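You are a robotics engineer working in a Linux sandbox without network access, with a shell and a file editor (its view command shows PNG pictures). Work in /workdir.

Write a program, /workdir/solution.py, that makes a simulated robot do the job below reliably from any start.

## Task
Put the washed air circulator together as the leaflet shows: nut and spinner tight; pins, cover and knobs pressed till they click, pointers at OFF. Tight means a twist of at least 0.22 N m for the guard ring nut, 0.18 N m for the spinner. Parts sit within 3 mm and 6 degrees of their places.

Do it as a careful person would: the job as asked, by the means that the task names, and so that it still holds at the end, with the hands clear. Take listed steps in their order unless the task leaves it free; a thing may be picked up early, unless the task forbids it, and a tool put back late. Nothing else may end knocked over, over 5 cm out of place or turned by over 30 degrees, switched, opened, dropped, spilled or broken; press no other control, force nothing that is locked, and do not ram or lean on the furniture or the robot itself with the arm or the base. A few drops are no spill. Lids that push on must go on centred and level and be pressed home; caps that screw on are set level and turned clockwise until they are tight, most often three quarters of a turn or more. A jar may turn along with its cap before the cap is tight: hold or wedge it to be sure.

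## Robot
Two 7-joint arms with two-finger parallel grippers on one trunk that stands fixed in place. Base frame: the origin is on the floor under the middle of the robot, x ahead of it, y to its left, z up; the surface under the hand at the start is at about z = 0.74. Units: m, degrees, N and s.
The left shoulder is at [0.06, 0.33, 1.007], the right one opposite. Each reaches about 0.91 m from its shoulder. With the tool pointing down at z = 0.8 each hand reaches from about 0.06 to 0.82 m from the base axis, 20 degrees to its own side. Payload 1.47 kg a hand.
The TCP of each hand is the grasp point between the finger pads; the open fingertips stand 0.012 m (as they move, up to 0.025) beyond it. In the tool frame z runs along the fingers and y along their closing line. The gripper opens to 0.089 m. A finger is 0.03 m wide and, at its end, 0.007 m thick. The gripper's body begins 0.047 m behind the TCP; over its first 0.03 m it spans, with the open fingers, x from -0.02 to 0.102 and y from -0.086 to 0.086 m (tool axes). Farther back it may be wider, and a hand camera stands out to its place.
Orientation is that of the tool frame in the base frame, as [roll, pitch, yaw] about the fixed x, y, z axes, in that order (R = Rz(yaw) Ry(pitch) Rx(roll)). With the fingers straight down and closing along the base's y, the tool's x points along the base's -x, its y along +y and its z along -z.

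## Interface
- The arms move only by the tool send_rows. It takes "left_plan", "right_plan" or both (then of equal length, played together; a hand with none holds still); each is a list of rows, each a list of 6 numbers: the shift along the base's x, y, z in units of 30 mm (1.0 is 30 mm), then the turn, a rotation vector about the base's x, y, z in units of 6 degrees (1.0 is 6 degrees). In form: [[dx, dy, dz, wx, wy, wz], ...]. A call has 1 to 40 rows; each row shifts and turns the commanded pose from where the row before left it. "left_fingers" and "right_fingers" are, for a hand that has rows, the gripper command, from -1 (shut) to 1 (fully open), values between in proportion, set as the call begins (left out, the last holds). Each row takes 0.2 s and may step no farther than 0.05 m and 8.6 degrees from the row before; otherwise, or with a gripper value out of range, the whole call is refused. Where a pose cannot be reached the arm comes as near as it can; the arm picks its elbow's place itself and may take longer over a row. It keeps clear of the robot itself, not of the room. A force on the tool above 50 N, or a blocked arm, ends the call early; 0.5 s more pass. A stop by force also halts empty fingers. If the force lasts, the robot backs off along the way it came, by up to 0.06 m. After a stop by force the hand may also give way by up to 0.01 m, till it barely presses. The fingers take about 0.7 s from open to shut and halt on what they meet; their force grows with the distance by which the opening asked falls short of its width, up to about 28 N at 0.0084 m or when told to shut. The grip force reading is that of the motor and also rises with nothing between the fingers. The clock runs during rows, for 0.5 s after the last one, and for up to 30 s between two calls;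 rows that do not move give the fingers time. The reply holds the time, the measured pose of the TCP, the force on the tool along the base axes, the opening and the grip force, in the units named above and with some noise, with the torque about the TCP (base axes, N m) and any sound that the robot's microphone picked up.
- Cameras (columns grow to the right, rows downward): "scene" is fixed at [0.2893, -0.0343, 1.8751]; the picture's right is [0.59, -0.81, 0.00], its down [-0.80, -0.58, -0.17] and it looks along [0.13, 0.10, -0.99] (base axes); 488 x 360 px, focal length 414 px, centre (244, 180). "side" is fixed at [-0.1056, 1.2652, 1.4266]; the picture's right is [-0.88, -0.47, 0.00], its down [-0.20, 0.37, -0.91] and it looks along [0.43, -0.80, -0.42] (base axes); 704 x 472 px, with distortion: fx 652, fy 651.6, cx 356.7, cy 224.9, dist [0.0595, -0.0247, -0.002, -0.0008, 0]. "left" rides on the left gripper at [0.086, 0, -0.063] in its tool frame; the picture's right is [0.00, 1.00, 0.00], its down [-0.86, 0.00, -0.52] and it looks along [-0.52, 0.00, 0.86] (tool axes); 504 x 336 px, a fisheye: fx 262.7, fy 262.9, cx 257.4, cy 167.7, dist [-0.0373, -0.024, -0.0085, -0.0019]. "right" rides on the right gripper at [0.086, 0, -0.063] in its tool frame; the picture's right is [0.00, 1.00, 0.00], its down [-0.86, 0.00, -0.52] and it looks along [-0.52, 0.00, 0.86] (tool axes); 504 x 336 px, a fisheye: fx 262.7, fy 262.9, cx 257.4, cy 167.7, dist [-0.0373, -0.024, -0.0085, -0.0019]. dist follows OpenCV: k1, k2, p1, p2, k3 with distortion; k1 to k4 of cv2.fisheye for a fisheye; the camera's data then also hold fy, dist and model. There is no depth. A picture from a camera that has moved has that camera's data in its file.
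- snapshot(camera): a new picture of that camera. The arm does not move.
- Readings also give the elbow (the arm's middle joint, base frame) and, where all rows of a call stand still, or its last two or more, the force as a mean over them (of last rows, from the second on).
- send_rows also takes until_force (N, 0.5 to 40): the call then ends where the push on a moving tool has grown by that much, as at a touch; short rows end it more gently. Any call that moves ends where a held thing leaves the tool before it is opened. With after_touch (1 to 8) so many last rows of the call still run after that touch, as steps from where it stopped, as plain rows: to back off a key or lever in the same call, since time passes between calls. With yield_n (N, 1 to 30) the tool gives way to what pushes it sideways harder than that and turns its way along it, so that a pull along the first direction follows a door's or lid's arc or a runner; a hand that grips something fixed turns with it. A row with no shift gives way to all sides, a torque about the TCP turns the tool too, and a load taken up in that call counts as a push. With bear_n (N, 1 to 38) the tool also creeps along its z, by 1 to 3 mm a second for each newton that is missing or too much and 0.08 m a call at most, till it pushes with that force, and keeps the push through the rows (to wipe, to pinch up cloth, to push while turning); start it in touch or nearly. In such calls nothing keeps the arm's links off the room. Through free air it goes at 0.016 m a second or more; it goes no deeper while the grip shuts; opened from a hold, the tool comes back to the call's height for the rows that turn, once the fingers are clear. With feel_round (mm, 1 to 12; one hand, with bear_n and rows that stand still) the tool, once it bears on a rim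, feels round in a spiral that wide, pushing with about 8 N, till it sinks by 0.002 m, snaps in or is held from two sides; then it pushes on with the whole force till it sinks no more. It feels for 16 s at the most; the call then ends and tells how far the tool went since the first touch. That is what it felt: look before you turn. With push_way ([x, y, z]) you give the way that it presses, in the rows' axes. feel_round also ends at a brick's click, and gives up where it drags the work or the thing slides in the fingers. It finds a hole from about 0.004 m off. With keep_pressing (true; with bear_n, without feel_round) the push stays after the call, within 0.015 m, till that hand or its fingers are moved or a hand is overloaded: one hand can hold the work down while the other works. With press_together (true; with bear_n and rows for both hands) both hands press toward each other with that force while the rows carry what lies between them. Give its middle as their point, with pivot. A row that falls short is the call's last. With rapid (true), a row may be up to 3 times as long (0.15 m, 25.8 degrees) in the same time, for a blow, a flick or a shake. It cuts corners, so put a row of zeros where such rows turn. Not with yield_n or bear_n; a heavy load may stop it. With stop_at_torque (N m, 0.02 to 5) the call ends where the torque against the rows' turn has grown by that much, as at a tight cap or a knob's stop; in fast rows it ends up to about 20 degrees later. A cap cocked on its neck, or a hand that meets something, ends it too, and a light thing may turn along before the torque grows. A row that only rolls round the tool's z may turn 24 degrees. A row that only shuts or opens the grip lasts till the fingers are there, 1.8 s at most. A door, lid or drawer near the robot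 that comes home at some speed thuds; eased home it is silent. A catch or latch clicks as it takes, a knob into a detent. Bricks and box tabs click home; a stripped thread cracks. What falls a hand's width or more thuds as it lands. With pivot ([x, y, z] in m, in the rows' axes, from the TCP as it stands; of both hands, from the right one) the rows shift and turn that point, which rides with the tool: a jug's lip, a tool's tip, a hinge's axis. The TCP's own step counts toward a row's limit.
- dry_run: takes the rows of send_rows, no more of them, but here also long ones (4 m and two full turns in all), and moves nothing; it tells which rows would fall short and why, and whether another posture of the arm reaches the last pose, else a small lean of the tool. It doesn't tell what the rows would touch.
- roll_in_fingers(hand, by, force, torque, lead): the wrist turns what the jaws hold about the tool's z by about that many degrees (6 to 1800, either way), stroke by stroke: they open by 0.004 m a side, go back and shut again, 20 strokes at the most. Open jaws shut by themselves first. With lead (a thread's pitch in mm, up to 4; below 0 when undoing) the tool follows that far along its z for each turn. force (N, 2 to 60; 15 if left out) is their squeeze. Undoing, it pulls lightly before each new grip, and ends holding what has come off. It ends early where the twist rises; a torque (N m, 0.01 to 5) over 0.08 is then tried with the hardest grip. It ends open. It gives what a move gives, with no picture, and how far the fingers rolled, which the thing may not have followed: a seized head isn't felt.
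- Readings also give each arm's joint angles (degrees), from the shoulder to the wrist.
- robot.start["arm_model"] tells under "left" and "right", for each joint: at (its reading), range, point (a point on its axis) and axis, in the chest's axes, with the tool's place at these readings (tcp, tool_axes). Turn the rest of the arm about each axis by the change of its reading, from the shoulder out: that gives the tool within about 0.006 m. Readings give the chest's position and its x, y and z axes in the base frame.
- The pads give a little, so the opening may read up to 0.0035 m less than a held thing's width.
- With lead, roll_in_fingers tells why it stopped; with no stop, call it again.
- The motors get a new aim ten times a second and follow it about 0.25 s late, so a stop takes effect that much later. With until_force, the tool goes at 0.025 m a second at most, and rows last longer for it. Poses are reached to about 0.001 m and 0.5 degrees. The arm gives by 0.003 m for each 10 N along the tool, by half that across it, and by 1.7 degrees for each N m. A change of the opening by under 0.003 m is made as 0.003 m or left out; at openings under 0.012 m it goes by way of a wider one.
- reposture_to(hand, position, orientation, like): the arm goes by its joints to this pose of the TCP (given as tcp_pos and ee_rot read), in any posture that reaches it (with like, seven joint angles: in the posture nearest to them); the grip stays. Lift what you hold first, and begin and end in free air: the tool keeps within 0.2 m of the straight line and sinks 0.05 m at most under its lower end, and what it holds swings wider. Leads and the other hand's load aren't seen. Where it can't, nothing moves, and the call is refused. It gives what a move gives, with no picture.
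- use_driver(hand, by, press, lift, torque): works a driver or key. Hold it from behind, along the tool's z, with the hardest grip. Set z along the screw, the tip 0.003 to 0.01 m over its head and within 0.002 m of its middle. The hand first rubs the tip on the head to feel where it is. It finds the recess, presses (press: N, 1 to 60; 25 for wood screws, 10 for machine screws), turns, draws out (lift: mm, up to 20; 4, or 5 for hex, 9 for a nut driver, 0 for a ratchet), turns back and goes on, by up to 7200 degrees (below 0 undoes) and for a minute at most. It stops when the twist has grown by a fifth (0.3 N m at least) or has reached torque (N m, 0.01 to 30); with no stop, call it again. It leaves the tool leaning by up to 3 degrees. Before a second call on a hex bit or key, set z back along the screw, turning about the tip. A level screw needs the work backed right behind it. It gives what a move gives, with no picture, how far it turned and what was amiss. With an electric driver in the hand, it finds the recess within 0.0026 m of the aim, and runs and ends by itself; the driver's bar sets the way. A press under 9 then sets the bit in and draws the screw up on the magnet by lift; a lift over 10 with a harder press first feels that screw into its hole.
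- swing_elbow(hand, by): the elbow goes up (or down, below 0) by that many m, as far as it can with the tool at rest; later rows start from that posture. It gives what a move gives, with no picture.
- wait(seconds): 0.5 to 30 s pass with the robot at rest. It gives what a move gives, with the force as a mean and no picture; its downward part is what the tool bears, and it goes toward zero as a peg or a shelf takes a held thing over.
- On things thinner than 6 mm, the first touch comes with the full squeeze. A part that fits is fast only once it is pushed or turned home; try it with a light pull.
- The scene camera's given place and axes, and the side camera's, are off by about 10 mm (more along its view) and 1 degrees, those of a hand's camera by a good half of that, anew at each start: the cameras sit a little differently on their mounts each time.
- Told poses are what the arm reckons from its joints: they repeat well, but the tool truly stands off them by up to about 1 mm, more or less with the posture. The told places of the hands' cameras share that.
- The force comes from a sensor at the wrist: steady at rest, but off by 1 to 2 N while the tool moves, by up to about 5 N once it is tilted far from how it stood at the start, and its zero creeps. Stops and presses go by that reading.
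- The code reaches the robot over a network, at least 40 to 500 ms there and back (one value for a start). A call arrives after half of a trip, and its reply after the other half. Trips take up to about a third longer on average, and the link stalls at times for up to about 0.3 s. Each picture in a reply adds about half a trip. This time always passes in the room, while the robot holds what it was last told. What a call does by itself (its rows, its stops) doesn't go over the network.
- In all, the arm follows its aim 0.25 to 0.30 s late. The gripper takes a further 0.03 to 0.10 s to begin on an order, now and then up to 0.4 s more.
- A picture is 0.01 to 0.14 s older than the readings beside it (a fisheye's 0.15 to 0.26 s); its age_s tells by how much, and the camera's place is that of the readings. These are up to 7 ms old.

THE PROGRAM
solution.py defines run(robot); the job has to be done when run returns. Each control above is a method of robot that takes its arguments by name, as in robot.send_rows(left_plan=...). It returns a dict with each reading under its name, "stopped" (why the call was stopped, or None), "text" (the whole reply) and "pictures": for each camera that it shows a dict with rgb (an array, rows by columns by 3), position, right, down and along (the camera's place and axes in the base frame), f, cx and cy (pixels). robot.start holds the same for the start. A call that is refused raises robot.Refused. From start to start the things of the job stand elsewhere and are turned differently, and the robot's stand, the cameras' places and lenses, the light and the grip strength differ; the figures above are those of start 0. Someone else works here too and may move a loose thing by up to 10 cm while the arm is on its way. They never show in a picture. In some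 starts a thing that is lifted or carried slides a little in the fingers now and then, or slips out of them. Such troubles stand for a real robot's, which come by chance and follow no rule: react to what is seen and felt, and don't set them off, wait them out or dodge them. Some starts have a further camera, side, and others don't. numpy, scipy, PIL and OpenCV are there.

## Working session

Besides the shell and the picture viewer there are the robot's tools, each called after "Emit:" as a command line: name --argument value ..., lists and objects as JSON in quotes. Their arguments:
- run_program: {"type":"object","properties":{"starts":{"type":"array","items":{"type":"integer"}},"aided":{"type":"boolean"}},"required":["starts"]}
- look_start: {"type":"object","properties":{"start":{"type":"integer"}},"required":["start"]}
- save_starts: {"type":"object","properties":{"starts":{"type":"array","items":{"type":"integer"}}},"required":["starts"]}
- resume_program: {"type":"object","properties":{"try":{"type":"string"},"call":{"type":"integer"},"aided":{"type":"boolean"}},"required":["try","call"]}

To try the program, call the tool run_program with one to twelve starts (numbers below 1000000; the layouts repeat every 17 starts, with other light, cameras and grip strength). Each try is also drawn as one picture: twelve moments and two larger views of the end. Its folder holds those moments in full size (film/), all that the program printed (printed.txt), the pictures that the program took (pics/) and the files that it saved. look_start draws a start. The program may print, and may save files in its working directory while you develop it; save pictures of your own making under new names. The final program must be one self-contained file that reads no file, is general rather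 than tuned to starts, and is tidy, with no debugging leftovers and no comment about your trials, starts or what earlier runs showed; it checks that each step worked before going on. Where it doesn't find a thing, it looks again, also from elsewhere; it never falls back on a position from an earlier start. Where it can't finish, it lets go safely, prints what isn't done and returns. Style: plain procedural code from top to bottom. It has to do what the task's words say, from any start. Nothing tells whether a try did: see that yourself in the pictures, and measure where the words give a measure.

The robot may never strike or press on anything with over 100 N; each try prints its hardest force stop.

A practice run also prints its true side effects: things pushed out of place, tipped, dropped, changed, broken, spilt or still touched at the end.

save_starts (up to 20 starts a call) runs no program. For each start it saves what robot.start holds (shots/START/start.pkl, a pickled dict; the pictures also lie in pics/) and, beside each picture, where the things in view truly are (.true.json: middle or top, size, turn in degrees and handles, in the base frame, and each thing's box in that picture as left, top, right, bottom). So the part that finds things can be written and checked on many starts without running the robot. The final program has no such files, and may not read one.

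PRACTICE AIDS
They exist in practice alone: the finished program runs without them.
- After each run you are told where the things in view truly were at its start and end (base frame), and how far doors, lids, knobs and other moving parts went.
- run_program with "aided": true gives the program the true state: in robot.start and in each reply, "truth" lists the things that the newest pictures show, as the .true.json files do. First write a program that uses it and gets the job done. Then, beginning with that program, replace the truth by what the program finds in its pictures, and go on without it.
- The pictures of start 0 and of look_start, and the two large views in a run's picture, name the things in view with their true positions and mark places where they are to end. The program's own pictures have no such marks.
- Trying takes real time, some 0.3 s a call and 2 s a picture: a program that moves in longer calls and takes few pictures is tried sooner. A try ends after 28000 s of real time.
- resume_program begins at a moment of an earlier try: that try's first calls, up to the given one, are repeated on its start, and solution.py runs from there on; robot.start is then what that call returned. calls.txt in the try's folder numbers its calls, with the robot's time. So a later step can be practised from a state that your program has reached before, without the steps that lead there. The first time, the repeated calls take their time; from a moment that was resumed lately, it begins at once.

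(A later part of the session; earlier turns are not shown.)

```bash
cd /workdir && cat src/i_handle.py src/k_job.py
```

```text
# ---------------------------------------------------------------- taking parts and setting them in

# A part's width in the jaws, their gap on the way down, and how high over its foot their tips end.
GRIPS = {'knob': (0.0268, 0.042, 0.005), 'nut': (0.049, 0.062, 0.002), 'spinner': (0.029, 0.044, 0.004),
         'impeller': (0.038, 0.050, 0.0165), 'cover': (0.042, 0.055, 0.0085), 'pin': (0.014, 0.024, 0.016),
         'rear guard': (0.0075, 0.022, 0.032), 'front guard': (0.0412, 0.056, 0.044)}


def tips_at(point, side, lean, width, offset):
    """The tool frame with the lowest edge of the fingertips at the point's height, and their `offset` along x over it."""
    frame = tool_frame([0, 0, 0, side, lean])
    tips = apply(frame, [(x, 0, fingertip(width)) for x in (offset, -0.015, 0.015)])
    return upright(*(point - np.r_[tips[0, :2], tips[1:, 2].min()])) @ frame


def upright_grips(shape):
    """Tool frames, in a standing part's frame, that take it from above."""
    width, _, low = GRIPS[shape]
    if shape == 'rear guard':
        return np.array([tips_at(0.086 * toward(at) + low * UP, at + turn, 0, width, 0)
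                         for at in (135, 120, 150, 105, 225, 240, 210, 255) for turn in (-90, 90)])
    return np.array([tips_at(low * UP, side, lean, width, np.clip(-lean / 24, -1, 1) * 0.012)
                     for side in range(0, 360, 15) for lean in (0, 8, 16, 24, 32, 40)])


def crowding(frames, opening, skip):
    """How closely the open hand comes to things in each tool frame; from 1 on it is too close."""
    return np.maximum(0.005 - clearance(apply(frames, hand_points(opening, 0.005)), skip).min(-1), 0) / 0.005


def burden(*costs):
    return sum(np.where(cost > 1, 5 * cost, cost ** 2) for cost in costs)


def choose(name, grips, seats, gap, hands=HANDS):
    """The cost, hand, grip and seat that are easiest both where the part lies and where it goes."""
    best = (np.inf,)
    crowded = crowding(where[name] @ grips, gap, [name])
    leans = abs(tool_pose(where[name] @ grips)[:, 4])
    for hand in hands:
        costs = burden(strain(hand, where[name] @ grips), crowded) + leans / 60
        for number in np.argsort(costs, kind='stable'):
            if costs[number] >= min(best[0], 8):
                break
            ends = costs[number] + burden(strain(hand, seats @ grips[number]))
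            hopeful = np.argsort(ends, kind='stable')[:6]
            if ends[hopeful[0]] < best[0]:
                totals = ends[hopeful] + burden(crowding(seats[hopeful] @ grips[number], gap, [name]))
                if totals.min() < best[0]:
                    best = totals.min(), hand, grips[number], seats[hopeful[totals.argmin()]]
    return best


def all_round(seat):
    return np.array([seat @ upright(yaw=yaw) for yaw in range(0, 360, 15)])


def load(hand):
    """The frame of the part in the hand."""
    return tool(hand) @ held[hand][1]


def settle(hand, frame):
    """Brings the tool to a frame, taking out what it is off by."""
    aim[hand] = tool(hand)
    if glide(hand, frame, step=0.01, turn=4, rest=1):
        raise Setback(f'the {hand} hand was stopped')


def lower(hand, frame, force, step=0.0015):
    """Feels down to a tool frame; returns how far above it the tool stopped."""
    glide(hand, frame, step=step, until_force=force)
    return (tool(hand) - frame)[2, 3]


def lift(hand, height):
    glide(hand, raised(aim[hand], height), step=0.008)


def regard(hand):
    """Looks how the part sits in the fingers."""
    name, grip = held[hand]
    frame, view = load(hand), snap(hand)
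    about = frame @ upright(yaw=heading((inverse(frame) @ tool(hand))[:3, 1]) - 90)
    about[:3, 3] = apply(tool(hand), 0.02 * UP)
    play = (0.004, 0.002, 0.002, 0.03, 0.03, 0.05) if 'guard' in name else (0.004, 0.002, 0, 0, 0, 0)
    frame, share = fit(name, frame, [view], play, (10, 6, 4, 3, 2), about)
    if share < 0.35:
        raise Setback(f'the {kind(name)} does not sit right in the fingers')
    held[hand] = name, inverse(tool(hand)) @ (turned(view, 'knob', frame) if kind(name) == 'knob' else frame)


def pick(hand, name, grip, width, gap):
    """Takes a part, after a last look whether it is still there."""
    call_on(hand)
    fingers(hand, gap)
    travel(hand, raised(where[name] @ grip, 0.045))
    frame, share = refit(name, where[name], [snap(hand)], (10, 6, 4, 3, 2))
    if share < 0.4 or length((frame - where[name])[:3, 3]) > 0.008:
        raise Setback(f'the {kind(name)} is not where it was')
    where[name] = frame
    settle(hand, raised(frame @ grip, 0.03))
    if lower(hand, frame @ grip, 5, 0.003) > 0.003:
        raise Setback(f'the fingers met something beside the {kind(name)}')
    if abs(fingers(hand, 0) - width) > 0.003:
        raise Setback(f'the fingers did not close on the {kind(name)}')
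    held[hand] = name, inverse(tool(hand)) @ frame
    regard(hand)
    lift(hand, 0.03)


def insert(hand, seat, depth, slack=0.002):
    """Lets the held part down onto a seat that it enters by `depth`, feeling round if it catches."""
    name = held[hand][0]
    travel(hand, raised(seat, depth + 0.008) @ inverse(held[hand][1]))
    regard(hand)
    goal = seat @ inverse(held[hand][1])
    settle(hand, raised(goal, depth + 0.003))
    proud = lower(hand, raised(goal, -0.002), 4) - 0.002
    for _ in range(2):
        if proud > slack:
            follow(hand, [aim[hand]] * 3, bear_n=8, feel_round=4, push_way=[0, 0, -1])
            aim[hand] = tool(hand)
            proud = (aim[hand] - goal)[2, 3]
    if proud > slack:
        raise Setback(f'the {kind(name)} did not go into its place')


def let_go(hand, gap):
    name = held[hand][0]
    where[name] = load(hand)
    del held[hand]
    fingers(hand, gap)
    lift(hand, 0.03)


def press(name, point):
    """Presses straight down on a point with the shut fingertips until the part clicks."""
    options = np.array([tips_at(point, side, lean, 0, -0.0145 * (lean > 0)) for lean in (0, 8, 16, 24, 32) for side in range(0, 360, 15)])
    crowded = crowding(options, 0, [name]) + abs(tool_pose(options)[:, 4]) / 40
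    costs = np.array([burden(strain(hand, options)) + crowded for hand in HANDS])
    hand, frame = HANDS[costs.min(1).argmin()], options[costs.min(0).argmin()]
    call_on(hand)
    fingers(hand, 0)
    travel(hand, raised(frame, 0.012))
    settle(hand, raised(frame, 0.005))
    follow(hand, [aim[hand]] * 2)
    idle, clicked = reading(hand, 'mean force'), False
    lower(hand, raised(frame, -0.002), 3)
    for _ in range(25):
        push = reading(hand, 'wrist_force') - idle
        clicked = 'snap' in str(link['reply'].get('heard'))
        if clicked or push[2] > 45:
            break
        step = np.r_[push[:2], -min(5, 47 - push[2])] / 2500
        follow(hand, [upright(*step) @ aim[hand]] * 2)
    aim[hand] = tool(hand)
    lift(hand, 0.02)
    return clicked


def tighten(name, pitch, low, torque):
    """Turns a part clockwise on the shaft, stroke by stroke, until it resists with that torque."""
    hand, (width, gap, _) = 'left', GRIPS[name]
    call_on(hand)
    point = anchor[hand][:3, 3] + low * UP
    for lean, swing in ((0, 132), (5, 70), (8, 60), (12, 50), (16, 45), (22, 40)):
        start = tips_at(point, bearing(hand, point) + swing, lean, width, -0.0005 * lean)
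        turns = np.linspace(0, -2 * swing, int(swing / (6 if lean == 0 else 4)) + 2)
        stroke = np.array([about_axis(point, turn, pitch) @ start for turn in turns])
        if strain(hand, stroke).max() < 0.95:
            break
    fingers(hand, gap)
    travel(hand, raised(start, 0.03))
    if lower(hand, start, 6, 0.003) > 0.002:
        raise Setback(f'the fingers met something beside the {name}')
    for _ in range(int(9 * 180 / swing)):
        settle(hand, start)
        idle = reading(hand, 'torque')[2]
        if abs(fingers(hand, 0) - width) > 0.003:
            raise Setback(f'the fingers did not close on the {name}')
        twist = 0
        if follow(hand, stroke[1:], stop_at_torque=0.12):
            for _ in range(25):
                follow(hand, [about_axis(point, -1.5, pitch) @ aim[hand]] * 2)
                twist = reading(hand, 'torque')[2] - idle
                if twist > torque or twist < 0.08:
                    break
        fingers(hand, gap)
        if twist > torque:
            aim[hand] = tool(hand)
            return lift(hand, 0.03)
        done = np.argmin([length((frame - aim[hand])[:3, 0]) for frame in stroke])
        follow(hand, stroke[:done + 1][::-1])
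    raise Setback(f'the {name} does not get tight')


def about_axis(point, turn, pitch):
    return upright(*point, turn) @ upright(*-point) @ upright(z=pitch * turn / 360)


# ---------------------------------------------------------------- the job

def find(name):
    """Surveys the table until the part shows."""
    for variant in range(6):
        on_left = name in where and apply(inverse(where['body']), where[name][:3, 3])[1] > 0
        survey(HANDS[(not on_left) ^ (variant % 2)], variant // 2)
        if name in where:
            return
    raise Setback(f'the {kind(name)} is not to be seen')


def install(name, seats, depth, slack=0.002):
    """Takes a part from the table to one of its seats, which are given in the body's frame."""
    width, gap, _ = GRIPS[kind(name)]
    _, hand, grip, seat = choose(name, upright_grips(kind(name)), where['body'] @ seats, gap)
    seat = anchor[hand] @ inverse(where['body']) @ seat
    pick(hand, name, grip, width, gap)
    insert(hand, seat, depth, slack)
    let_go(hand, gap)
    fixed.add(name)
    return hand


def fit_knob(number):
    name, stem = f'knob {number}', STEMS[number - 1]
    find(name)
    install(name, upright(*stem, 0.028)[None], 0.010)
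    if not press(name, on_body(*stem, 0.0445)[:3, 3]):
        raise Setback('the knob did not click')


def fit_rear_guard():
    find('rear guard')
    install('rear guard', upright(z=0.100)[None], 0.018)


def fit_nut():
    find('nut')
    install('nut', all_round(upright(z=0.110)), 0.008)
    tighten('nut', 0.0013, 0.109, 0.42)
    where['nut'] = on_body(z=0.103)


def fit_impeller():
    find('impeller')
    install('impeller', all_round(upright(z=0.124)), 0.037)


def fit_spinner():
    find('spinner')
    install('spinner', all_round(upright(z=0.157)), 0.004, 0.0015)
    tighten('spinner', 0.0012, 0.155, 0.33)
    where['spinner'] = on_body(z=0.150)


def fit_front_guard():
    find('front guard')
    install('front guard', upright(z=0.136)[None], 0.005)


def fit_cover():
    find('cover')
    install('cover', all_round(upright(z=0.184)), 0.006, 0.004)
    if not press('cover', on_body(z=0.202)[:3, 3]):
        raise Setback('the cover did not click')


def run(robot):
    link['robot'] = robot
    note(robot.start)
    fixed.add('body')
    for hand in HANDS:
        aim[hand], mount[hand] = tool(hand), np.zeros(6)
    find_body()
    for hand in HANDS:
        calibrate(hand)
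        survey(hand)
    fit_knob(1)
    fit_knob(2)
    fit_rear_guard()
    fit_nut()
    fit_impeller()
    fit_spinner()
    fit_front_guard()
    fit_cover()
    for hand in HANDS:
        park(hand)
```

```bash
cd /workdir && cat dev/tail.py dev/mk.sh dev/v.py dev/sh.py dev/t9.py
```

```text
# ======================= development log (not part of the program)
import pickle, functools, time, traceback
DEV = dict(log=open('log.txt', 'w'), snaps=[], depth=0, truth=[], calls=0)
np.set_printoptions(precision=1, suppress=True, linewidth=200)
DEV_NAMES={'fan body':'body','rear guard':'rear guard','fan impeller':'impeller','front guard':'front guard','guard ring nut':'nut','spinner':'spinner','centre cover':'cover','locking pin':'pin','control knob':'knob','guard tray':'tray','blade tray':'tray'}
def dlog(*a):
    print('%6.1f'%link['reply'].get('time_s',0) if 'reply' in link else '', '#%d'%DEV['calls'], ' '*DEV['depth'], *a, file=DEV['log']); DEV['log'].flush()
def dtruth(k,F):
    out=[]
    for t in DEV['truth']:
        if DEV_NAMES.get(t['name'])!=k: continue
        c=np.array(t['centre'],float); h={'body':.161,'rear guard':.041,'front guard':.054,'knob':.0165,'nut':.014,'spinner':.018,'cover':.018,'impeller':.026,'pin':.027,'tray':.02}[k]
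        off={'body':0.025,'rear guard':-0.0043,'front guard':0.009,'impeller':-0.0033}.get(k,0)
        mine=apply(F,[-off,0,h/2]); out.append((length(mine-c),'err %s true %s yaw %s/%.0f tilt %s/%.0f'%((mine-c)*1000,t['centre'],t['yaw'],heading(F[:3,2]) if F[2,2]<0.7 else heading(F[:3,0])-90,t['tilt'],np.degrees(np.arccos(np.clip(F[2,2],-1,1))))))
    return min(out)[1] if out else ''
def dpose(F):
    p=tool_pose(F); return '(%.4f %.4f %.4f s%.0f l%.0f)'%tuple(p)
class DevRobot:
    def __init__(s,r): s.r=r; s.start=r.start; s.Refused=r.Refused
    def __getattr__(s,n):
        def f(**kw):
            DEV['calls']+=1
            r=getattr(s.r,n)(**kw)
            if n=='snapshot':
                p=dict(r['pictures'][kw['camera']]); DEV['truth']=r.get('truth') or []
                p.update(read={k:v for k,v in link['reply'].items() if k not in('pictures','text','truth')},truth=r.get('truth'),hand=kw['camera'],mount={h:m.copy() for h,m in mount.items()},where=dict(where),held=dict(held),call=DEV['calls'],fixed=set(fixed),anchor=dict(anchor))
                p['rgb']=cv2.imencode('.jpg',p['rgb'],[cv2.IMWRITE_JPEG_QUALITY,97,cv2.IMWRITE_JPEG_SAMPLING_FACTOR,cv2.IMWRITE_JPEG_SAMPLING_FACTOR_444])[1]
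                with open('snaps.pks','ab') as g: pickle.dump(p,g)
                return r
            h=kw.get('hand') or ('left' if 'left_plan' in kw else 'right'); old=link['reply']; link['reply']=r
            ex={k:v for k,v in r.items() if k not in('stopped','text','time_s','chest position','chest axes','truth','pictures','stops so far') and not k.startswith(('left','right','stopped in'))}
            opts={k:v for k,v in kw.items() if not k.endswith('_plan') and k not in('hand','position','orientation','like')}
            dlog('.',n[:4],h[0],len(kw.get(h+'_plan',[])),opts or '',dpose(tool(h)),'F',r.get(h+'_mean force',r[h+'_wrist_force']),'Tz',r[h+'_torque'][2],'o',r[h+'_opening'],'q3 %.0f q7 %.0f'%tuple(r[h+'_joint angles'][i] for i in(2,6)),(r['stopped'] or '')[:150],ex or '')
            link['reply']=old
            return r
        return f
def dwrap(n,after=None):
    f=globals().get(n)
    if f is None: return
    @functools.wraps(f)
    def g(*a,**k):
        quiet=n in('fit','refit','choose')
        if not quiet: dlog('>',n,*[x for x in a if isinstance(x,(str,int,float))])
        DEV['depth']+=1
        try: r=f(*a,**k)
        except Exception as e: dlog('!',n,repr(e)); raise
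        finally: DEV['depth']-=1
        if after: after(r,*a,**k)
        return r
    globals()[n]=g
def dfit(r,name,frame,views,*a,**k):
    if not DEV.get('mute'): dlog('fit',name,'moved',(r[0]-frame)[:3,3]*1000,'share %.2f'%r[1],dtruth(kind(name),r[0]))
def dmute(n):
    f=globals()[n]
    def g(*a,**k):
        DEV['mute']=True
        try: return f(*a,**k)
        finally: DEV['mute']=False
    globals()[n]=g
dmute('sightings'); dmute('best_spot')
dwrap('fit',dfit)
dwrap('choose',lambda r,*a,**k: dlog('choose',a[0],'cost %.2f'%r[0],*([r[1],dpose(where[a[0]]@r[2]),dpose(r[3]@r[2])] if len(r)>1 else [])))
dwrap('survey',lambda r,*a,**k: dlog('  seen',*['%s(%.0f,%.0f)'%(n,*(1000*apply(inverse(where['body']),where[n][:3,3])[:2])) for n in PARTS if n in where and n not in fixed]))
dwrap('calibrate',lambda r,h: dlog('  mount',mount[h]*1000))
dwrap('regard',lambda r,h: dlog('  in hand',held[h][1][:3,3]*1000,dtruth(kind(held[h][0]),load(h))))
for n in [n for n in list(globals()) if n.startswith('fit_')]+'pick insert let_go press tighten install find recover put_down stand_pin inspect verify nudge_pin'.split(): dwrap(n)
dev_run=run
def run(robot):
    try: dev_run(DevRobot(robot))
    except Exception as e:
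        dlog(traceback.format_exc()); print(repr(e))
cd /workdir; cat src/[a-z]_*.py dev/tail.py $@ > solution.py; python -c "import ast;ast.parse(open('solution.py').read())"
import sys,pickle,glob,types,time,json,os
import numpy as np,cv2
src=''.join(open(f).read() for f in sorted(glob.glob('/workdir/src/[a-z]_*.py')))
s=types.ModuleType('s'); exec(compile(src,'/tmp/all.py','exec'),s.__dict__); open('/tmp/all.py','w').write(src)
np.set_printoptions(precision=2,suppress=True,linewidth=200)
def load(d):
    P=pickle.load(open(d+'/snaps.pkl','rb')); S=int(d.rstrip('/').split('start')[-1])
    st=pickle.load(open(f'/workdir/shots/{S%17}/start.pkl','rb')); s.link['robot']=types.SimpleNamespace(start=st)
    V={}
    for n,p in P.items():
        h=p.get('hand','right'); s.note(p['read']); V[n]=s.view_of(h,p); V[n]['raw']=p['rgb']
    for h in s.HANDS: s.mount[h]=np.zeros(6)
    s.where.clear()
    return V
def overlay(v,name,frame,size=420,window=2,pad=8):
    pts,pix,ac,n=s.match(v,name,frame,window)
    tc=s.inverse(s.eye(v))@frame
    allp=s.edges(s.kind(name),s.inverse(tc)[:3,3])[0]; allp=allp[s.in_sight(v,s.apply(frame,allp))]
    if len(allp)<2: return np.zeros((size,size,3),np.uint8)
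    U=s.project(v,s.apply(tc,allp)); u=s.project(v,s.apply(tc,pts))
    lo,hi=U.min(0)-pad,U.max(0)+pad; k=min(size/(hi-lo).max(),9); lo=(lo+hi)/2-size/k/2
    im=cv2.warpAffine(v['rgb'],np.array([[k,0,-lo[0]*k],[0,k,-lo[1]*k]]),(size,size),flags=cv2.INTER_CUBIC)
    im=np.clip(im*min(2.0,235/max(np.percentile(im,99),1)),0,255).astype(np.uint8)
    for a in U: cv2.circle(im,tuple(np.round((a-lo)*k).astype(int)),1,(255,0,255),-1)
    for a,b in zip(u,pix): cv2.circle(im,tuple(np.round((a-lo)*k).astype(int)),1,(255,0,0) if np.linalg.norm(a-b)>0.8 else (0,255,0),-1)
    return np.ascontiguousarray(im[::-1,::-1])
def label(im,t): cv2.putText(im,str(t),(4,im.shape[0]-6),0,0.5,(255,255,0),1); return im
def sheet(ims,f='/tmp/a.png',w=4):
    ims=list(ims)
    while len(ims)%w: ims.append(np.zeros_like(ims[0]))
    cv2.imwrite(f,np.vstack([np.hstack(ims[i:i+w]) for i in range(0,len(ims),w)])[...,::-1])
def xyw(F): return np.r_[F[:3,3]*1000,s.heading(F[:3,0])]
from scipy.spatial.transform import Rotation
NAMES={'fan body':'body','rear guard':'rear guard','fan impeller':'impeller','front guard':'front guard','guard ring nut':'nut','spinner':'spinner','centre cover':'cover','locking pin':'pin','control knob':'knob','guard tray':'tray','blade tray':'tray'}
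def truth_frames(T):
    out=[]
    for t in T:
        k=NAMES.get(t['name'])
        if not k: continue
        c=np.array(t['centre'],float); yaw=t['yaw']+90; z=t['foot_top_z'][0]
        off={'body':0.025,'rear guard':-0.0043,'front guard':0.009}.get(k,0)
        F=s.upright(c[0],c[1],z,yaw)@s.upright(off)
        if k=='pin' and t['tilt']>45:
            F=s.upright(*c,t['yaw'])@s.nudge(np.r_[0,0,0,0,np.radians(t['tilt']),0])@s.upright(z=-0.0135)
        out.append((k,F,t))
    return out
def calibrate(V,hands='LR'):
    for H in hands:
        vs=[V[f'{H}cal{i}'] for i in range(6)]
        B=[F for k,F,t in truth_frames(vs[2]['truth']) if k=='body'][0]
        F,q=s.fit('body',B,vs,s.FLAT,(20,14,9,6,4,3,2,2),calibrate=True); s.where['body']=F
def loadp(d):
    if not os.path.exists(d): d=glob.glob('/workdir/runs/%03d_start%s'%(int(d.split(':')[0]),d.split(':')[1]))[0]
    S=int(d.rstrip('/').split('start')[-1]); s.link['robot']=types.SimpleNamespace(start=pickle.load(open(f'/workdir/shots/{S%17}/start.pkl','rb')))
    P={}
    with open(d+'/snaps.pks','rb') as f:
        while True:
            try: p=pickle.load(f)
            except EOFError: break
            P[p['call']]=p
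    return P
def use(p):
    p=dict(p,rgb=cv2.imdecode(p['rgb'],1)); s.note(p['read']); v=s.view_of(p['hand'],p); v['raw']=p['rgb']
    for k in ('mount','where','held','anchor','fixed'): getattr(s,k).clear(); getattr(s,k).update(p[k])
    return v
def nearest_truth(v,k,F):
    G=[g for kk,g,_ in truth_frames(v['truth'] or []) if kk==k]
    return min(G,key=lambda g:s.length((g-F)[:3,3])) if G else None
# python sh.py RUN:START call call ...   raw pictures
from v import *
ims=[]; P=None
for a in sys.argv[1:]:
    if ':' in a: P=loadp(a); r=a; continue
    if a=='z': Z=1; continue
    v=use(P[int(a)]); im=np.clip(v['raw']*min(2.5,235/np.percentile(v['raw'],99)),0,255).astype(np.uint8)[::-1,::-1]
    if 'z' in sys.argv: im=cv2.resize(im[20:188,120:372],None,fx=2,fy=2,interpolation=cv2.INTER_CUBIC)
    ims.append(label(np.ascontiguousarray(im),r+' #'+a))
sheet(ims,w=min(3,len(ims)))
from v import *
from lay import L
def setup(S):
    s.link['robot']=types.SimpleNamespace(start=pickle.load(open(f'/workdir/shots/{S}/start.pkl','rb'))); s.note(s.link['robot'].start); s.where.clear(); s.fixed.clear()
    T=[t for ts in L[S].values() for t in ts]; cnt={}
    for k,F,t in truth_frames(T):
        if k=='tray': n='tray %d'%(t['name']=='guard tray')
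        elif k in('knob','pin'): cnt[k]=cnt.get(k,0)+1; n=f'{k} {cnt[k]}'
        else: n=k
        s.where[n]=F
    for i,a in enumerate(s.SOCKETS): s.where[f'socket {i}']=s.where['tray 1']@s.upright(*a,0.004)
def pp(F): return '(%.3f %.3f %.3f s%.0f l%.0f)'%tuple(s.tool_pose(F))
if __name__=='__main__':
  for S in map(int,sys.argv[1:]):
    setup(S); print('layout',S)
    for n,seats in (('knob 1',s.upright(*s.STEMS[0],0.028)[None]),('knob 2',s.upright(*s.STEMS[1],0.028)[None]),('rear guard',s.upright(z=0.1)[None]),('nut',s.all_round(s.upright(z=.11))),('impeller',s.all_round(s.upright(z=.124))),('spinner',s.all_round(s.upright(z=.157))),('front guard',s.upright(z=.136)[None]),('cover',s.all_round(s.upright(z=.184)))):
        t=time.time(); k=s.kind(n); r=s.choose(n,s.upright_grips(k),s.where['body']@seats,s.GRIPS[k][1])
        if len(r)<2: print('  ',n,'NONE'); continue
        c,h,g,seat=r; A,B=s.where[n]@g,seat@g
        print('  ',n.ljust(12),'%.2f'%c,h.ljust(5),pp(A),pp(B),'strain %.2f %.2f'%(s.strain(h,A),s.strain(h,B)),'crowd',s.crowding(np.array([A,B]),s.GRIPS[k][1],[n]),'%.1fs'%(time.time()-t)); s.where[n]=seat
```

```bash
cd /workdir && ls runs | tail -8 && awk '$1>640 && $1<920' runs/019_start14/log.txt | cut -c1-220 | head -150
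```

```text
017_start14
017_start3
017_start9
018_start9
019_start0
019_start1
019_start14
019_start3
 640.8 #304     . repo r 0  (0.7309 -0.0947 0.8517 s30 l40) F [0.1, 0.5, 0.2] Tz -0.02 o 0.0444 q3 -1 q7 -57  
 642.2 #305     . send r 3  (0.7303 -0.0944 0.8221 s30 l40) F [0.1, 0.6, 0.3] Tz -0.03 o 0.0444 q3 5 q7 -63  
 642.2 #306     fit spinner moved [-1.1 -0.3  0. ] share 0.92 err [-0.7  0.7  0. ] true [0.736, -0.092, 0.753] yaw -4.0/-90 tilt 0/0
 644.1 #307     . send r 3  (0.7287 -0.0949 0.8074 s30 l40) F [0.0, 0.9, 0.2] Tz -0.05 o 0.0444 q3 7 q7 -64  
 647.1 #308     . send r 11 {'until_force': 5} (0.7290 -0.0951 0.7774 s30 l40) F [0.1, 0.7, 0.3] Tz -0.03 o 0.0444 q3 13 q7 -69  
 648.8 #309     . send r 1 {'right_fingers': -1.0} (0.7288 -0.0949 0.7774 s30 l40) F [0.01, 0.69, 0.43] Tz -0.03 o 0.03 q3 13 q7 -69  
 648.8 #309     > regard right
 648.8 #310      fit spinner moved [-0.2  0.6  0. ] share 0.83 err [-0.8  0.3  0. ] true [0.736, -0.091, 0.753] yaw -4.0/-90 tilt 0/0
 648.8 #310       in hand [-15.6  -0.4  30.5] err [-0.8  0.3  0. ] true [0.736, -0.091, 0.753] yaw -4.0/-90 tilt 0/0
 650.9 #311     . send r 4  (0.7288 -0.0948 0.8069 s30 l40) F [0.0, 0.8, 0.1] Tz -0.04 o 0.03 q3 7 q7 -64  
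 650.9 #311    > insert right 0.004 0.0015
 655.7 #312     . send r 19  (0.7133 0.0866 0.9428 s30 l40) F [0.3, 1.0, 0.2] Tz -0.05 o 0.03 q3 -23 q7 -14  
 655.7 #312     > regard right
 655.7 #313      fit spinner moved [-0.5 -0.1  0. ] share 0.83 err [-0.8  0.6  0.4] true [0.72, 0.09, 0.918] yaw -4.0/-90 tilt 0/0
 655.7 #313       in hand [-15.9  -0.5  30.2] err [-0.8  0.6  0.4] true [0.72, 0.09, 0.918] yaw -4.0/-90 tilt 0/0
 657.4 #314     . send r 2  (0.7135 0.0870 0.9371 s30 l40) F [0.1, 0.9, 0.1] Tz -0.04 o 0.03 q3 -22 q7 -15  
 659.6 #315     . send r 7 {'until_force': 4} (0.7126 0.0879 0.9305 s30 l40) F [-1.6, 1.6, -0.5] Tz -0.03 o 0.03 q3 -22 q7 -15 stopped in row 7 (right hand): the force on the tool changed by as much as was asked; the com
 659.6 #315    > let_go right 0.044
 660.9 #316     . send r 1 {'right_fingers': -0.009009009009009139} (0.7135 0.0861 0.9329 s30 l40) F [-0.36, 1.3, -0.46] Tz -0.04 o 0.044 q3 -22 q7 -15  
 662.5 #317     . send r 4  (0.7132 0.0867 0.9627 s30 l40) F [0.2, 0.9, 0.1] Tz -0.05 o 0.044 q3 -24 q7 -13  
 662.5 #317   > tighten spinner 0.0012 0.155 0.33
 663.5 #318    . send r 1  (0.7132 0.0862 0.9726 s30 l40) F [-0.1, 0.9, -0.1] Tz -0.05 o 0.044 q3 -24 q7 -12  
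 665.9 #319    . repo r 0  (0.4001 -0.3004 1.0002 s5 l5) F [0.3, 0.9, 0.5] Tz 0.01 o 0.044 q3 -0 q7 0  
 667.1 #320    . send r 2  (0.4002 -0.2996 1.0001 s5 l5) F [0.2, 0.8, 0.1] Tz 0.01 o 0.044 q3 0 q7 0  
 668.3 #321    . send l 1 {'left_fingers': -0.009009009009009139} (0.3797 0.5002 1.0004 s25 l5) F [-0.67, -0.53, 0.06] Tz -0.01 o 0.044 q3 -0 q7 -3  
 671.9 #322    . repo l 0  (0.7130 0.0942 0.9724 s40 l8) F [-0.6, -0.2, 0.1] Tz -0.01 o 0.044 q3 0 q7 63  
 673.9 #323    . send l 2  (0.7190 0.0901 0.9514 s40 l8) F [-0.5, -0.2, 0.0] Tz -0.01 o 0.044 q3 0 q7 63  
 676.9 #324    . send l 11 {'until_force': 6} (0.7202 0.0895 0.9219 s40 l8) F [-0.4, -0.4, 0.1] Tz -0.01 o 0.044 q3 0 q7 64  
 678.1 #325    . send l 2  (0.7205 0.0906 0.9213 s40 l8) F [-0.7, -0.3, -0.3] Tz -0.01 o 0.044 q3 0 q7 64  
 679.5 #326    . send l 1 {'left_fingers': -1.0} (0.7197 0.0922 0.9220 s40 l8) F [-2.52, 1.3, 0.67] Tz 0.02 o 0.0288 q3 0 q7 64  
 683.4 #327    . send l 16 {'stop_at_torque': 0.12} (0.7197 0.0918 0.9215 s-80 l8) F [-5.7, 3.8, 0.7] Tz 0.03 o 0.0288 q3 25 q7 -56  
 685.5 #328    . send l 1 {'left_fingers': -0.009009009009009139} (0.7196 0.0917 0.9215 s-80 l8) F [-0.43, -0.27, 0.24] Tz 0.01 o 0.0444 q3 25 q7 -56  
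 689.7 #329    . send l 17  (0.7204 0.0910 0.9219 s41 l8) F [-0.5, -0.5, -0.2] Tz -0.01 o 0.0444 q3 -2 q7 64  
 690.9 #330    . send l 2  (0.7205 0.0911 0.9215 s40 l8) F [-0.8, -0.6, 0.1] Tz -0.01 o 0.0444 q3 -2 q7 63  
 692.3 #331    . send l 1 {'left_fingers': -1.0} (0.7196 0.0918 0.9218 s40 l8) F [-2.47, 0.91, 0.6] Tz -0.01 o 0.0288 q3 -2 q7 63  
 696.3 #332    . send l 16 {'stop_at_torque': 0.12} (0.7205 0.0928 0.9213 s-80 l8) F [-0.3, 3.6, 1.0] Tz 0.04 o 0.0288 q3 23 q7 -56  
 697.9 #333    . send l 1 {'left_fingers': -0.009009009009009139} (0.7204 0.0928 0.9212 s-80 l8) F [-0.39, -0.39, 0.2] Tz 0.01 o 0.0444 q3 23 q7 -56  
 702.1 #334    . send l 17  (0.7209 0.0911 0.9221 s40 l8) F [-0.3, -0.3, 0.5] Tz 0.0 o 0.0444 q3 -3 q7 63  
 703.3 #335    . send l 2  (0.7192 0.0900 0.9218 s40 l8) F [-0.7, -0.4, 0.2] Tz -0.01 o 0.0444 q3 -3 q7 63  
 704.7 #336    . send l 1 {'left_fingers': -1.0} (0.7188 0.0910 0.9219 s40 l8) F [-3.98, 1.14, 0.9] Tz 0.03 o 0.0288 q3 -3 q7 63  
 708.7 #337    . send l 16 {'stop_at_torque': 0.12} (0.7221 0.0923 0.9214 s-80 l8) F [5.8, 0.9, 0.4] Tz 0.05 o 0.0288 q3 22 q7 -57  
 710.3 #338    . send l 1 {'left_fingers': -0.009009009009009139} (0.7222 0.0923 0.9212 s-80 l8) F [-0.41, -0.38, 0.36] Tz 0.01 o 0.0444 q3 22 q7 -57  
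 714.5 #339    . send l 17  (0.7199 0.0906 0.9213 s40 l8) F [-0.8, -0.6, 0.4] Tz -0.01 o 0.0444 q3 -4 q7 62  
 715.7 #340    . send l 2  (0.7197 0.0902 0.9224 s40 l8) F [-0.7, -0.6, 0.2] Tz -0.01 o 0.0444 q3 -4 q7 62  
 717.0 #341    . send l 1 {'left_fingers': -1.0} (0.7203 0.0888 0.9225 s40 l8) F [1.07, -1.75, 0.31] Tz -0.02 o 0.0288 q3 -4 q7 63  
 721.6 #342    . send l 16 {'stop_at_torque': 0.12} (0.7213 0.0920 0.9222 s-80 l8) F [4.9, 1.1, 0.3] Tz 0.05 o 0.0288 q3 21 q7 -58  
 723.3 #343    . send l 1 {'left_fingers': -0.009009009009009139} (0.7216 0.0920 0.9220 s-80 l8) F [-0.23, -0.54, -0.01] Tz 0.02 o 0.0444 q3 21 q7 -58  
 727.6 #344    . send l 17  (0.7202 0.0897 0.9223 s40 l8) F [-0.8, -0.4, 0.1] Tz -0.01 o 0.0444 q3 -5 q7 62  
 728.8 #345    . send l 2  (0.7206 0.0908 0.9221 s40 l8) F [-0.4, -0.4, 0.2] Tz -0.01 o 0.0444 q3 -5 q7 62  
 730.2 #346    . send l 1 {'left_fingers': -1.0} (0.7210 0.0904 0.9226 s40 l8) F [1.22, -1.55, 0.08] Tz -0.01 o 0.0288 q3 -5 q7 62  
 734.6 #347    . send l 16 {'stop_at_torque': 0.12} (0.7211 0.0911 0.9219 s-80 l8) F [4.9, 1.8, 0.3] Tz 0.04 o 0.0288 q3 21 q7 -58  
 736.6 #348    . send l 1 {'left_fingers': -0.009009009009009139} (0.7211 0.0910 0.9219 s-80 l8) F [-0.38, -0.16, 0.3] Tz 0.02 o 0.0444 q3 21 q7 -58  
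 740.9 #349    . send l 17  (0.7198 0.0913 0.9216 s40 l8) F [-0.2, -0.3, -0.1] Tz 0.0 o 0.0444 q3 -6 q7 62  
 742.1 #350    . send l 2  (0.7202 0.0899 0.9220 s40 l8) F [-0.3, -0.4, 0.3] Tz 0.0 o 0.0444 q3 -6 q7 62  
 743.3 #351    . send l 1 {'left_fingers': -1.0} (0.7204 0.0898 0.9221 s40 l8) F [0.39, -0.79, 0.22] Tz -0.01 o 0.0288 q3 -6 q7 62  
 747.7 #352    . send l 16 {'stop_at_torque': 0.12} (0.7213 0.0919 0.9217 s-80 l8) F [3.9, 1.5, 0.2] Tz 0.06 o 0.0288 q3 20 q7 -58  
 749.3 #353    . send l 1 {'left_fingers': -0.009009009009009139} (0.7213 0.0919 0.9216 s-80 l8) F [-0.34, -0.52, 0.12] Tz 0.02 o 0.0444 q3 20 q7 -58  
 753.5 #354    . send l 17  (0.7211 0.0900 0.9231 s40 l8) F [-0.4, -0.2, 0.4] Tz -0.02 o 0.0444 q3 -6 q7 62  
 754.7 #355    . send l 2  (0.7194 0.0905 0.9209 s40 l8) F [-0.4, -0.7, 0.6] Tz 0.0 o 0.0444 q3 -6 q7 62  
 755.9 #356    . send l 1 {'left_fingers': -1.0} (0.7198 0.0900 0.9210 s40 l8) F [0.94, -1.42, 0.49] Tz -0.02 o 0.0288 q3 -6 q7 62  
 760.3 #357    . send l 16 {'stop_at_torque': 0.12} (0.7210 0.0926 0.9207 s-80 l8) F [1.0, 2.8, 0.3] Tz 0.04 o 0.0288 q3 19 q7 -58  
 761.5 #358    . send l 1 {'left_fingers': -0.009009009009009139} (0.7197 0.0896 0.9207 s-80 l8) F [-0.24, 0.28, 0.25] Tz 0.02 o 0.0444 q3 19 q7 -58  
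 765.7 #359    . send l 17  (0.7203 0.0910 0.9214 s40 l8) F [-0.3, -0.6, 0.4] Tz 0.01 o 0.0444 q3 -7 q7 62  
 766.9 #360    . send l 2  (0.7201 0.0910 0.9212 s40 l8) F [-0.6, -0.5, 0.3] Tz -0.01 o 0.0444 q3 -7 q7 62  
 768.9 #361    . send l 1 {'left_fingers': -1.0} (0.7204 0.0905 0.9209 s40 l8) F [-0.1, -0.84, 0.43] Tz -0.01 o 0.0288 q3 -6 q7 62  
 773.3 #362    . send l 16 {'stop_at_torque': 0.12} (0.7202 0.0897 0.9208 s-80 l8) F [3.0, -0.9, 0.2] Tz 0.05 o 0.0288 q3 19 q7 -58  
 775.2 #363    . send l 1 {'left_fingers': -0.009009009009009139} (0.7193 0.0900 0.9203 s-80 l8) F [-0.08, -0.63, -0.55] Tz 0.02 o 0.0444 q3 19 q7 -58  
 779.6 #364    . send l 17  (0.7198 0.0904 0.9207 s40 l8) F [-0.5, -0.6, 0.4] Tz -0.01 o 0.0444 q3 -7 q7 62  
 780.8 #365    . send l 2  (0.7209 0.0911 0.9219 s40 l8) F [-0.4, -0.5, 0.4] Tz -0.01 o 0.0444 q3 -7 q7 61  
 782.0 #366    . send l 1 {'left_fingers': -1.0} (0.7215 0.0902 0.9222 s40 l8) F [1.25, -1.58, 0.43] Tz 0.02 o 0.0288 q3 -7 q7 61  
 786.1 #367    . send l 16 {'stop_at_torque': 0.12} (0.7206 0.0887 0.9217 s-80 l8) F [2.7, -3.4, 0.2] Tz 0.03 o 0.0288 q3 19 q7 -58  
 787.3 #368    . send l 1 {'left_fingers': -0.009009009009009139} (0.7202 0.0900 0.9217 s-80 l8) F [-0.15, -0.99, 0.13] Tz 0.02 o 0.0444 q3 19 q7 -58  
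 791.6 #369    . send l 17  (0.7200 0.0907 0.9219 s40 l8) F [-0.6, -0.4, 0.4] Tz -0.01 o 0.0444 q3 -7 q7 62  
 792.8 #370    . send l 2  (0.7201 0.0907 0.9219 s40 l8) F [-0.6, -0.2, 0.4] Tz 0.0 o 0.0444 q3 -8 q7 61  
 794.0 #371    . send l 1 {'left_fingers': -1.0} (0.7204 0.0902 0.9221 s40 l8) F [-0.24, -1.21, 0.36] Tz -0.01 o 0.0288 q3 -7 q7 61  
 798.2 #372    . send l 16 {'stop_at_torque': 0.12} (0.7203 0.0902 0.9215 s-80 l8) F [-2.2, -0.9, 0.2] Tz -0.01 o 0.0288 q3 18 q7 -58  
 799.4 #373    . send l 1 {'left_fingers': -0.009009009009009139} (0.7202 0.0903 0.9224 s-80 l8) F [-1.26, -0.45, -0.51] Tz 0.03 o 0.0444 q3 18 q7 -58  
 803.7 #374    . send l 17  (0.7200 0.0904 0.9218 s40 l8) F [-0.9, -0.3, 0.5] Tz -0.01 o 0.0444 q3 -8 q7 62  
 804.9 #375    . send l 2  (0.7212 0.0913 0.9219 s40 l8) F [-1.0, -0.2, 0.5] Tz -0.01 o 0.0444 q3 -8 q7 61  
 806.1 #376    . send l 1 {'left_fingers': -1.0} (0.7213 0.0912 0.9220 s40 l8) F [-0.52, -0.48, 0.44] Tz -0.02 o 0.0288 q3 -8 q7 61  
 810.5 #377    . send l 16 {'stop_at_torque': 0.12} (0.7203 0.0897 0.9214 s-80 l8) F [-1.9, -1.4, 0.3] Tz 0.01 o 0.0288 q3 18 q7 -58  
 811.7 #378    . send l 1 {'left_fingers': -0.009009009009009139} (0.7211 0.0899 0.9226 s-80 l8) F [-0.93, -0.72, -0.2] Tz 0.01 o 0.0444 q3 18 q7 -58  
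 815.9 #379    . send l 17  (0.7211 0.0904 0.9222 s40 l8) F [-0.7, -0.2, 0.5] Tz -0.02 o 0.0444 q3 -8 q7 61  
 817.1 #380    . send l 2  (0.7200 0.0911 0.9219 s40 l8) F [-0.5, -0.4, 0.5] Tz 0.0 o 0.0444 q3 -8 q7 61  
 818.8 #381    . send l 1 {'left_fingers': -1.0} (0.7203 0.0908 0.9222 s40 l8) F [-0.05, -0.6, 0.47] Tz -0.02 o 0.0288 q3 -8 q7 61  
 823.2 #382    . send l 16 {'stop_at_torque': 0.12} (0.7202 0.0906 0.9216 s-80 l8) F [-0.2, 2.4, 0.4] Tz 0.06 o 0.0288 q3 18 q7 -58  
 824.4 #383    . send l 1 {'left_fingers': -0.009009009009009139} (0.7201 0.0897 0.9219 s-80 l8) F [-0.71, 0.22, 0.24] Tz 0.03 o 0.0444 q3 18 q7 -58  
 828.6 #384    . send l 17  (0.7206 0.0916 0.9218 s40 l8) F [-1.0, -0.4, 0.5] Tz -0.01 o 0.0444 q3 -8 q7 61  
 829.8 #385    . send l 2  (0.7202 0.0903 0.9217 s40 l8) F [-1.0, -0.3, 0.6] Tz -0.01 o 0.0444 q3 -8 q7 61  
 831.0 #386    . send l 1 {'left_fingers': -1.0} (0.7202 0.0904 0.9218 s40 l8) F [-0.83, -0.03, 0.51] Tz 0.0 o 0.0288 q3 -8 q7 61  
 835.0 #387    . send l 16 {'stop_at_torque': 0.12} (0.7205 0.0901 0.9212 s-80 l8) F [3.6, 1.1, 0.4] Tz 0.06 o 0.0288 q3 18 q7 -59  
 836.2 #388    . send l 1 {'left_fingers': -0.009009009009009139} (0.7191 0.0890 0.9220 s-80 l8) F [0.05, 0.22, -0.08] Tz 0.03 o 0.0444 q3 18 q7 -59  
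 840.4 #389    . send l 17  (0.7199 0.0900 0.9218 s40 l8) F [-0.9, -0.7, 0.5] Tz -0.01 o 0.0444 q3 -8 q7 61  
 841.5 #390    . send l 2  (0.7201 0.0910 0.9221 s40 l8) F [-0.6, -0.1, 0.3] Tz -0.01 o 0.0444 q3 -8 q7 62  
 843.0 #391    . send l 1 {'left_fingers': -1.0} (0.7205 0.0905 0.9222 s40 l8) F [0.04, -0.72, 0.39] Tz -0.02 o 0.0288 q3 -8 q7 61  
 846.9 #392    . send l 16 {'stop_at_torque': 0.12} (0.7202 0.0900 0.9215 s-80 l8) F [-1.0, 0.1, 0.4] Tz 0.01 o 0.0288 q3 18 q7 -58  
 848.1 #393    . send l 1 {'left_fingers': -0.009009009009009139} (0.7202 0.0899 0.9215 s-80 l8) F [-0.91, -0.21, 0.42] Tz 0.02 o 0.0444 q3 18 q7 -58  
 852.3 #394    . send l 17  (0.7203 0.0904 0.9224 s40 l8) F [-0.6, -0.4, 0.8] Tz -0.01 o 0.0444 q3 -8 q7 62  
 853.5 #395    . send l 2  (0.7203 0.0909 0.9218 s40 l8) F [-0.8, -0.2, 0.5] Tz -0.01 o 0.0444 q3 -8 q7 61  
 855.2 #396    . send l 1 {'left_fingers': -1.0} (0.7206 0.0907 0.9219 s40 l8) F [0.38, -0.98, 0.38] Tz -0.01 o 0.0288 q3 -8 q7 61  
 859.2 #397    . send l 16 {'stop_at_torque': 0.12} (0.7201 0.0897 0.9212 s-80 l8) F [3.9, -1.5, 0.2] Tz 0.04 o 0.0288 q3 18 q7 -58  
 860.9 #398    . send l 1 {'left_fingers': -0.009009009009009139} (0.7201 0.0897 0.9212 s-80 l8) F [-0.64, -0.26, 0.19] Tz 0.02 o 0.0444 q3 18 q7 -59  
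 865.2 #399    . send l 17  (0.7200 0.0907 0.9215 s40 l8) F [-1.1, -0.4, 0.5] Tz -0.01 o 0.0444 q3 -8 q7 61  
 866.4 #400    . send l 2  (0.7201 0.0907 0.9216 s40 l8) F [-0.9, -0.1, 0.6] Tz -0.02 o 0.0444 q3 -8 q7 61  
 867.6 #401    . send l 1 {'left_fingers': -1.0} (0.7203 0.0906 0.9216 s40 l8) F [-0.38, -0.57, 0.58] Tz -0.01 o 0.0288 q3 -8 q7 61  
 871.6 #402    . send l 16 {'stop_at_torque': 0.12} (0.7202 0.0900 0.9210 s-80 l8) F [-2.8, 0.6, 0.3] Tz 0.0 o 0.0288 q3 18 q7 -58  
 872.8 #403    . send l 1 {'left_fingers': -0.009009009009009139} (0.7204 0.0900 0.9222 s-80 l8) F [-1.46, -0.04, -0.3] Tz 0.03 o 0.0444 q3 18 q7 -58  
 877.1 #404    . send l 17  (0.7206 0.0906 0.9218 s40 l8) F [-0.6, -0.2, 0.7] Tz 0.0 o 0.0444 q3 -8 q7 62  
 878.3 #405    . send l 2  (0.7205 0.0907 0.9223 s40 l8) F [-0.9, -0.3, 0.2] Tz -0.02 o 0.0444 q3 -8 q7 61  
 879.7 #406    . send l 1 {'left_fingers': -1.0} (0.7205 0.0908 0.9222 s40 l8) F [-0.98, -0.25, 0.27] Tz 0.0 o 0.0288 q3 -8 q7 61  
 883.6 #407    . send l 16 {'stop_at_torque': 0.12} (0.7204 0.0900 0.9219 s-80 l8) F [-0.8, 0.8, 0.4] Tz 0.01 o 0.0288 q3 17 q7 -58  
 884.9 #408    . send l 1 {'left_fingers': -0.009009009009009139} (0.7204 0.0899 0.9219 s-80 l8) F [-0.86, -0.08, 0.31] Tz 0.02 o 0.0444 q3 17 q7 -58  
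 889.0 #409    . send l 17  (0.7206 0.0907 0.9212 s40 l8) F [-0.6, -0.9, 0.2] Tz 0.01 o 0.0444 q3 -8 q7 61  
 890.2 #410    . send l 2  (0.7201 0.0909 0.9222 s40 l8) F [-0.9, -0.2, 0.3] Tz -0.01 o 0.0444 q3 -8 q7 61  
 891.6 #411    . send l 1 {'left_fingers': -1.0} (0.7205 0.0909 0.9238 s40 l8) F [-1.21, -0.12, 1.42] Tz -0.04 o 0.0288 q3 -8 q7 61  
 895.9 #412    . send l 16 {'stop_at_torque': 0.12} (0.7203 0.0901 0.9235 s-80 l8) F [0.5, 0.9, 1.9] Tz -0.1 o 0.0288 q3 18 q7 -58 stopped in row 16 (left hand): the torque grew by the amount asked; the commanded pose is
 897.1 #413    . send l 2  (0.7203 0.0901 0.9235 s-80 l8) F [-0.8, 0.2, 1.0] Tz 0.17 o 0.0288 q3 18 q7 -59  
 898.3 #414    . send l 2  (0.7203 0.0901 0.9235 s-82 l8) F [-1.3, -0.6, 0.3] Tz 0.17 o 0.0288 q3 18 q7 -60  
 899.5 #415    . send l 2  (0.7203 0.0901 0.9235 s-83 l8) F [-2.8, 0.6, 1.2] Tz 0.19 o 0.0288 q3 18 q7 -62  
 900.7 #416    . send l 2  (0.7203 0.0901 0.9235 s-85 l8) F [-1.0, -1.1, 0.5] Tz 0.31 o 0.0288 q3 18 q7 -63  
 901.9 #417    . send l 2  (0.7203 0.0901 0.9235 s-86 l8) F [-1.7, -0.5, 0.3] Tz 0.32 o 0.0288 q3 19 q7 -65  
 903.1 #418    . send l 2  (0.7203 0.0901 0.9234 s-88 l8) F [-2.2, -0.1, 0.3] Tz 0.39 o 0.0288 q3 19 q7 -66  
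 904.3 #419    . send l 1 {'left_fingers': -0.009009009009009139} (0.7204 0.0900 0.9235 s-88 l8) F [-1.07, -0.14, 0.03] Tz 0.01 o 0.0444 q3 19 q7 -67  
 906.0 #420    . send l 4  (0.7202 0.0898 0.9531 s-88 l8) F [-1.1, -0.4, 0.3] Tz 0.02 o 0.0444 q3 19 q7 -67  
 906.0 #420  > fit_front_guard
 906.0 #420   > find front guard
 906.0 #420    > survey right 0
 909.7 #421     . repo l 0  (0.3804 0.4997 0.9994 s25 l5) F [-0.7, -0.2, 0.3] Tz -0.01 o 0.0444 q3 -1 q7 -3  
 910.9 #422     . send l 2  (0.3804 0.5001 1.0007 s25 l5) F [-0.7, -0.3, 0.4] Tz 0.0 o 0.0444 q3 -1 q7 -3  
 912.9 #423     . repo r 0  (0.6319 -0.0866 0.9545 s23 l25) F [0.0, 0.6, 0.5] Tz -0.01 o 0.044 q3 1 q7 0  
 914.1 #424     . send r 2  (0.6317 -0.0867 0.9546 s23 l25) F [0.0, 0.9, 0.2] Tz -0.03 o 0.044 q3 1 q7 1  
 916.7 #426     . repo r 0  (0.6300 -0.2695 0.9553 s6 l25) F [0.1, 0.5, 0.2] Tz 0.0 o 0.044 q3 -6 q7 -1  
 918.6 #427     . send r 2  (0.6308 -0.2726 0.9539 s6 l25) F [-0.1, 0.7, 0.0] Tz -0.02 o 0.044 q3 -6 q7 -1  
 918.6 #428     fit tray moved [ 0.1 -0.9  0. ] share 0.93 err [0.5 1.1 0. ] true [0.69, -0.195, 0.75] yaw -90.0/-90 tilt 0/0
 918.6 #428      seen front guard(22,-342) cover(-75,-147) pin 1(-119,-335) pin 2(-127,-393) pin 3(-120,-300)
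 918.6 #428   > install front guard 0.005
 918.6 #428    choose front guard cost 0.91 right (0.7359 -0.2531 0.8161 s15 l40) (0.7137 0.0891 0.9481 s15 l40)
 918.6 #428    > pick right front guard 0.0412 0.056
```

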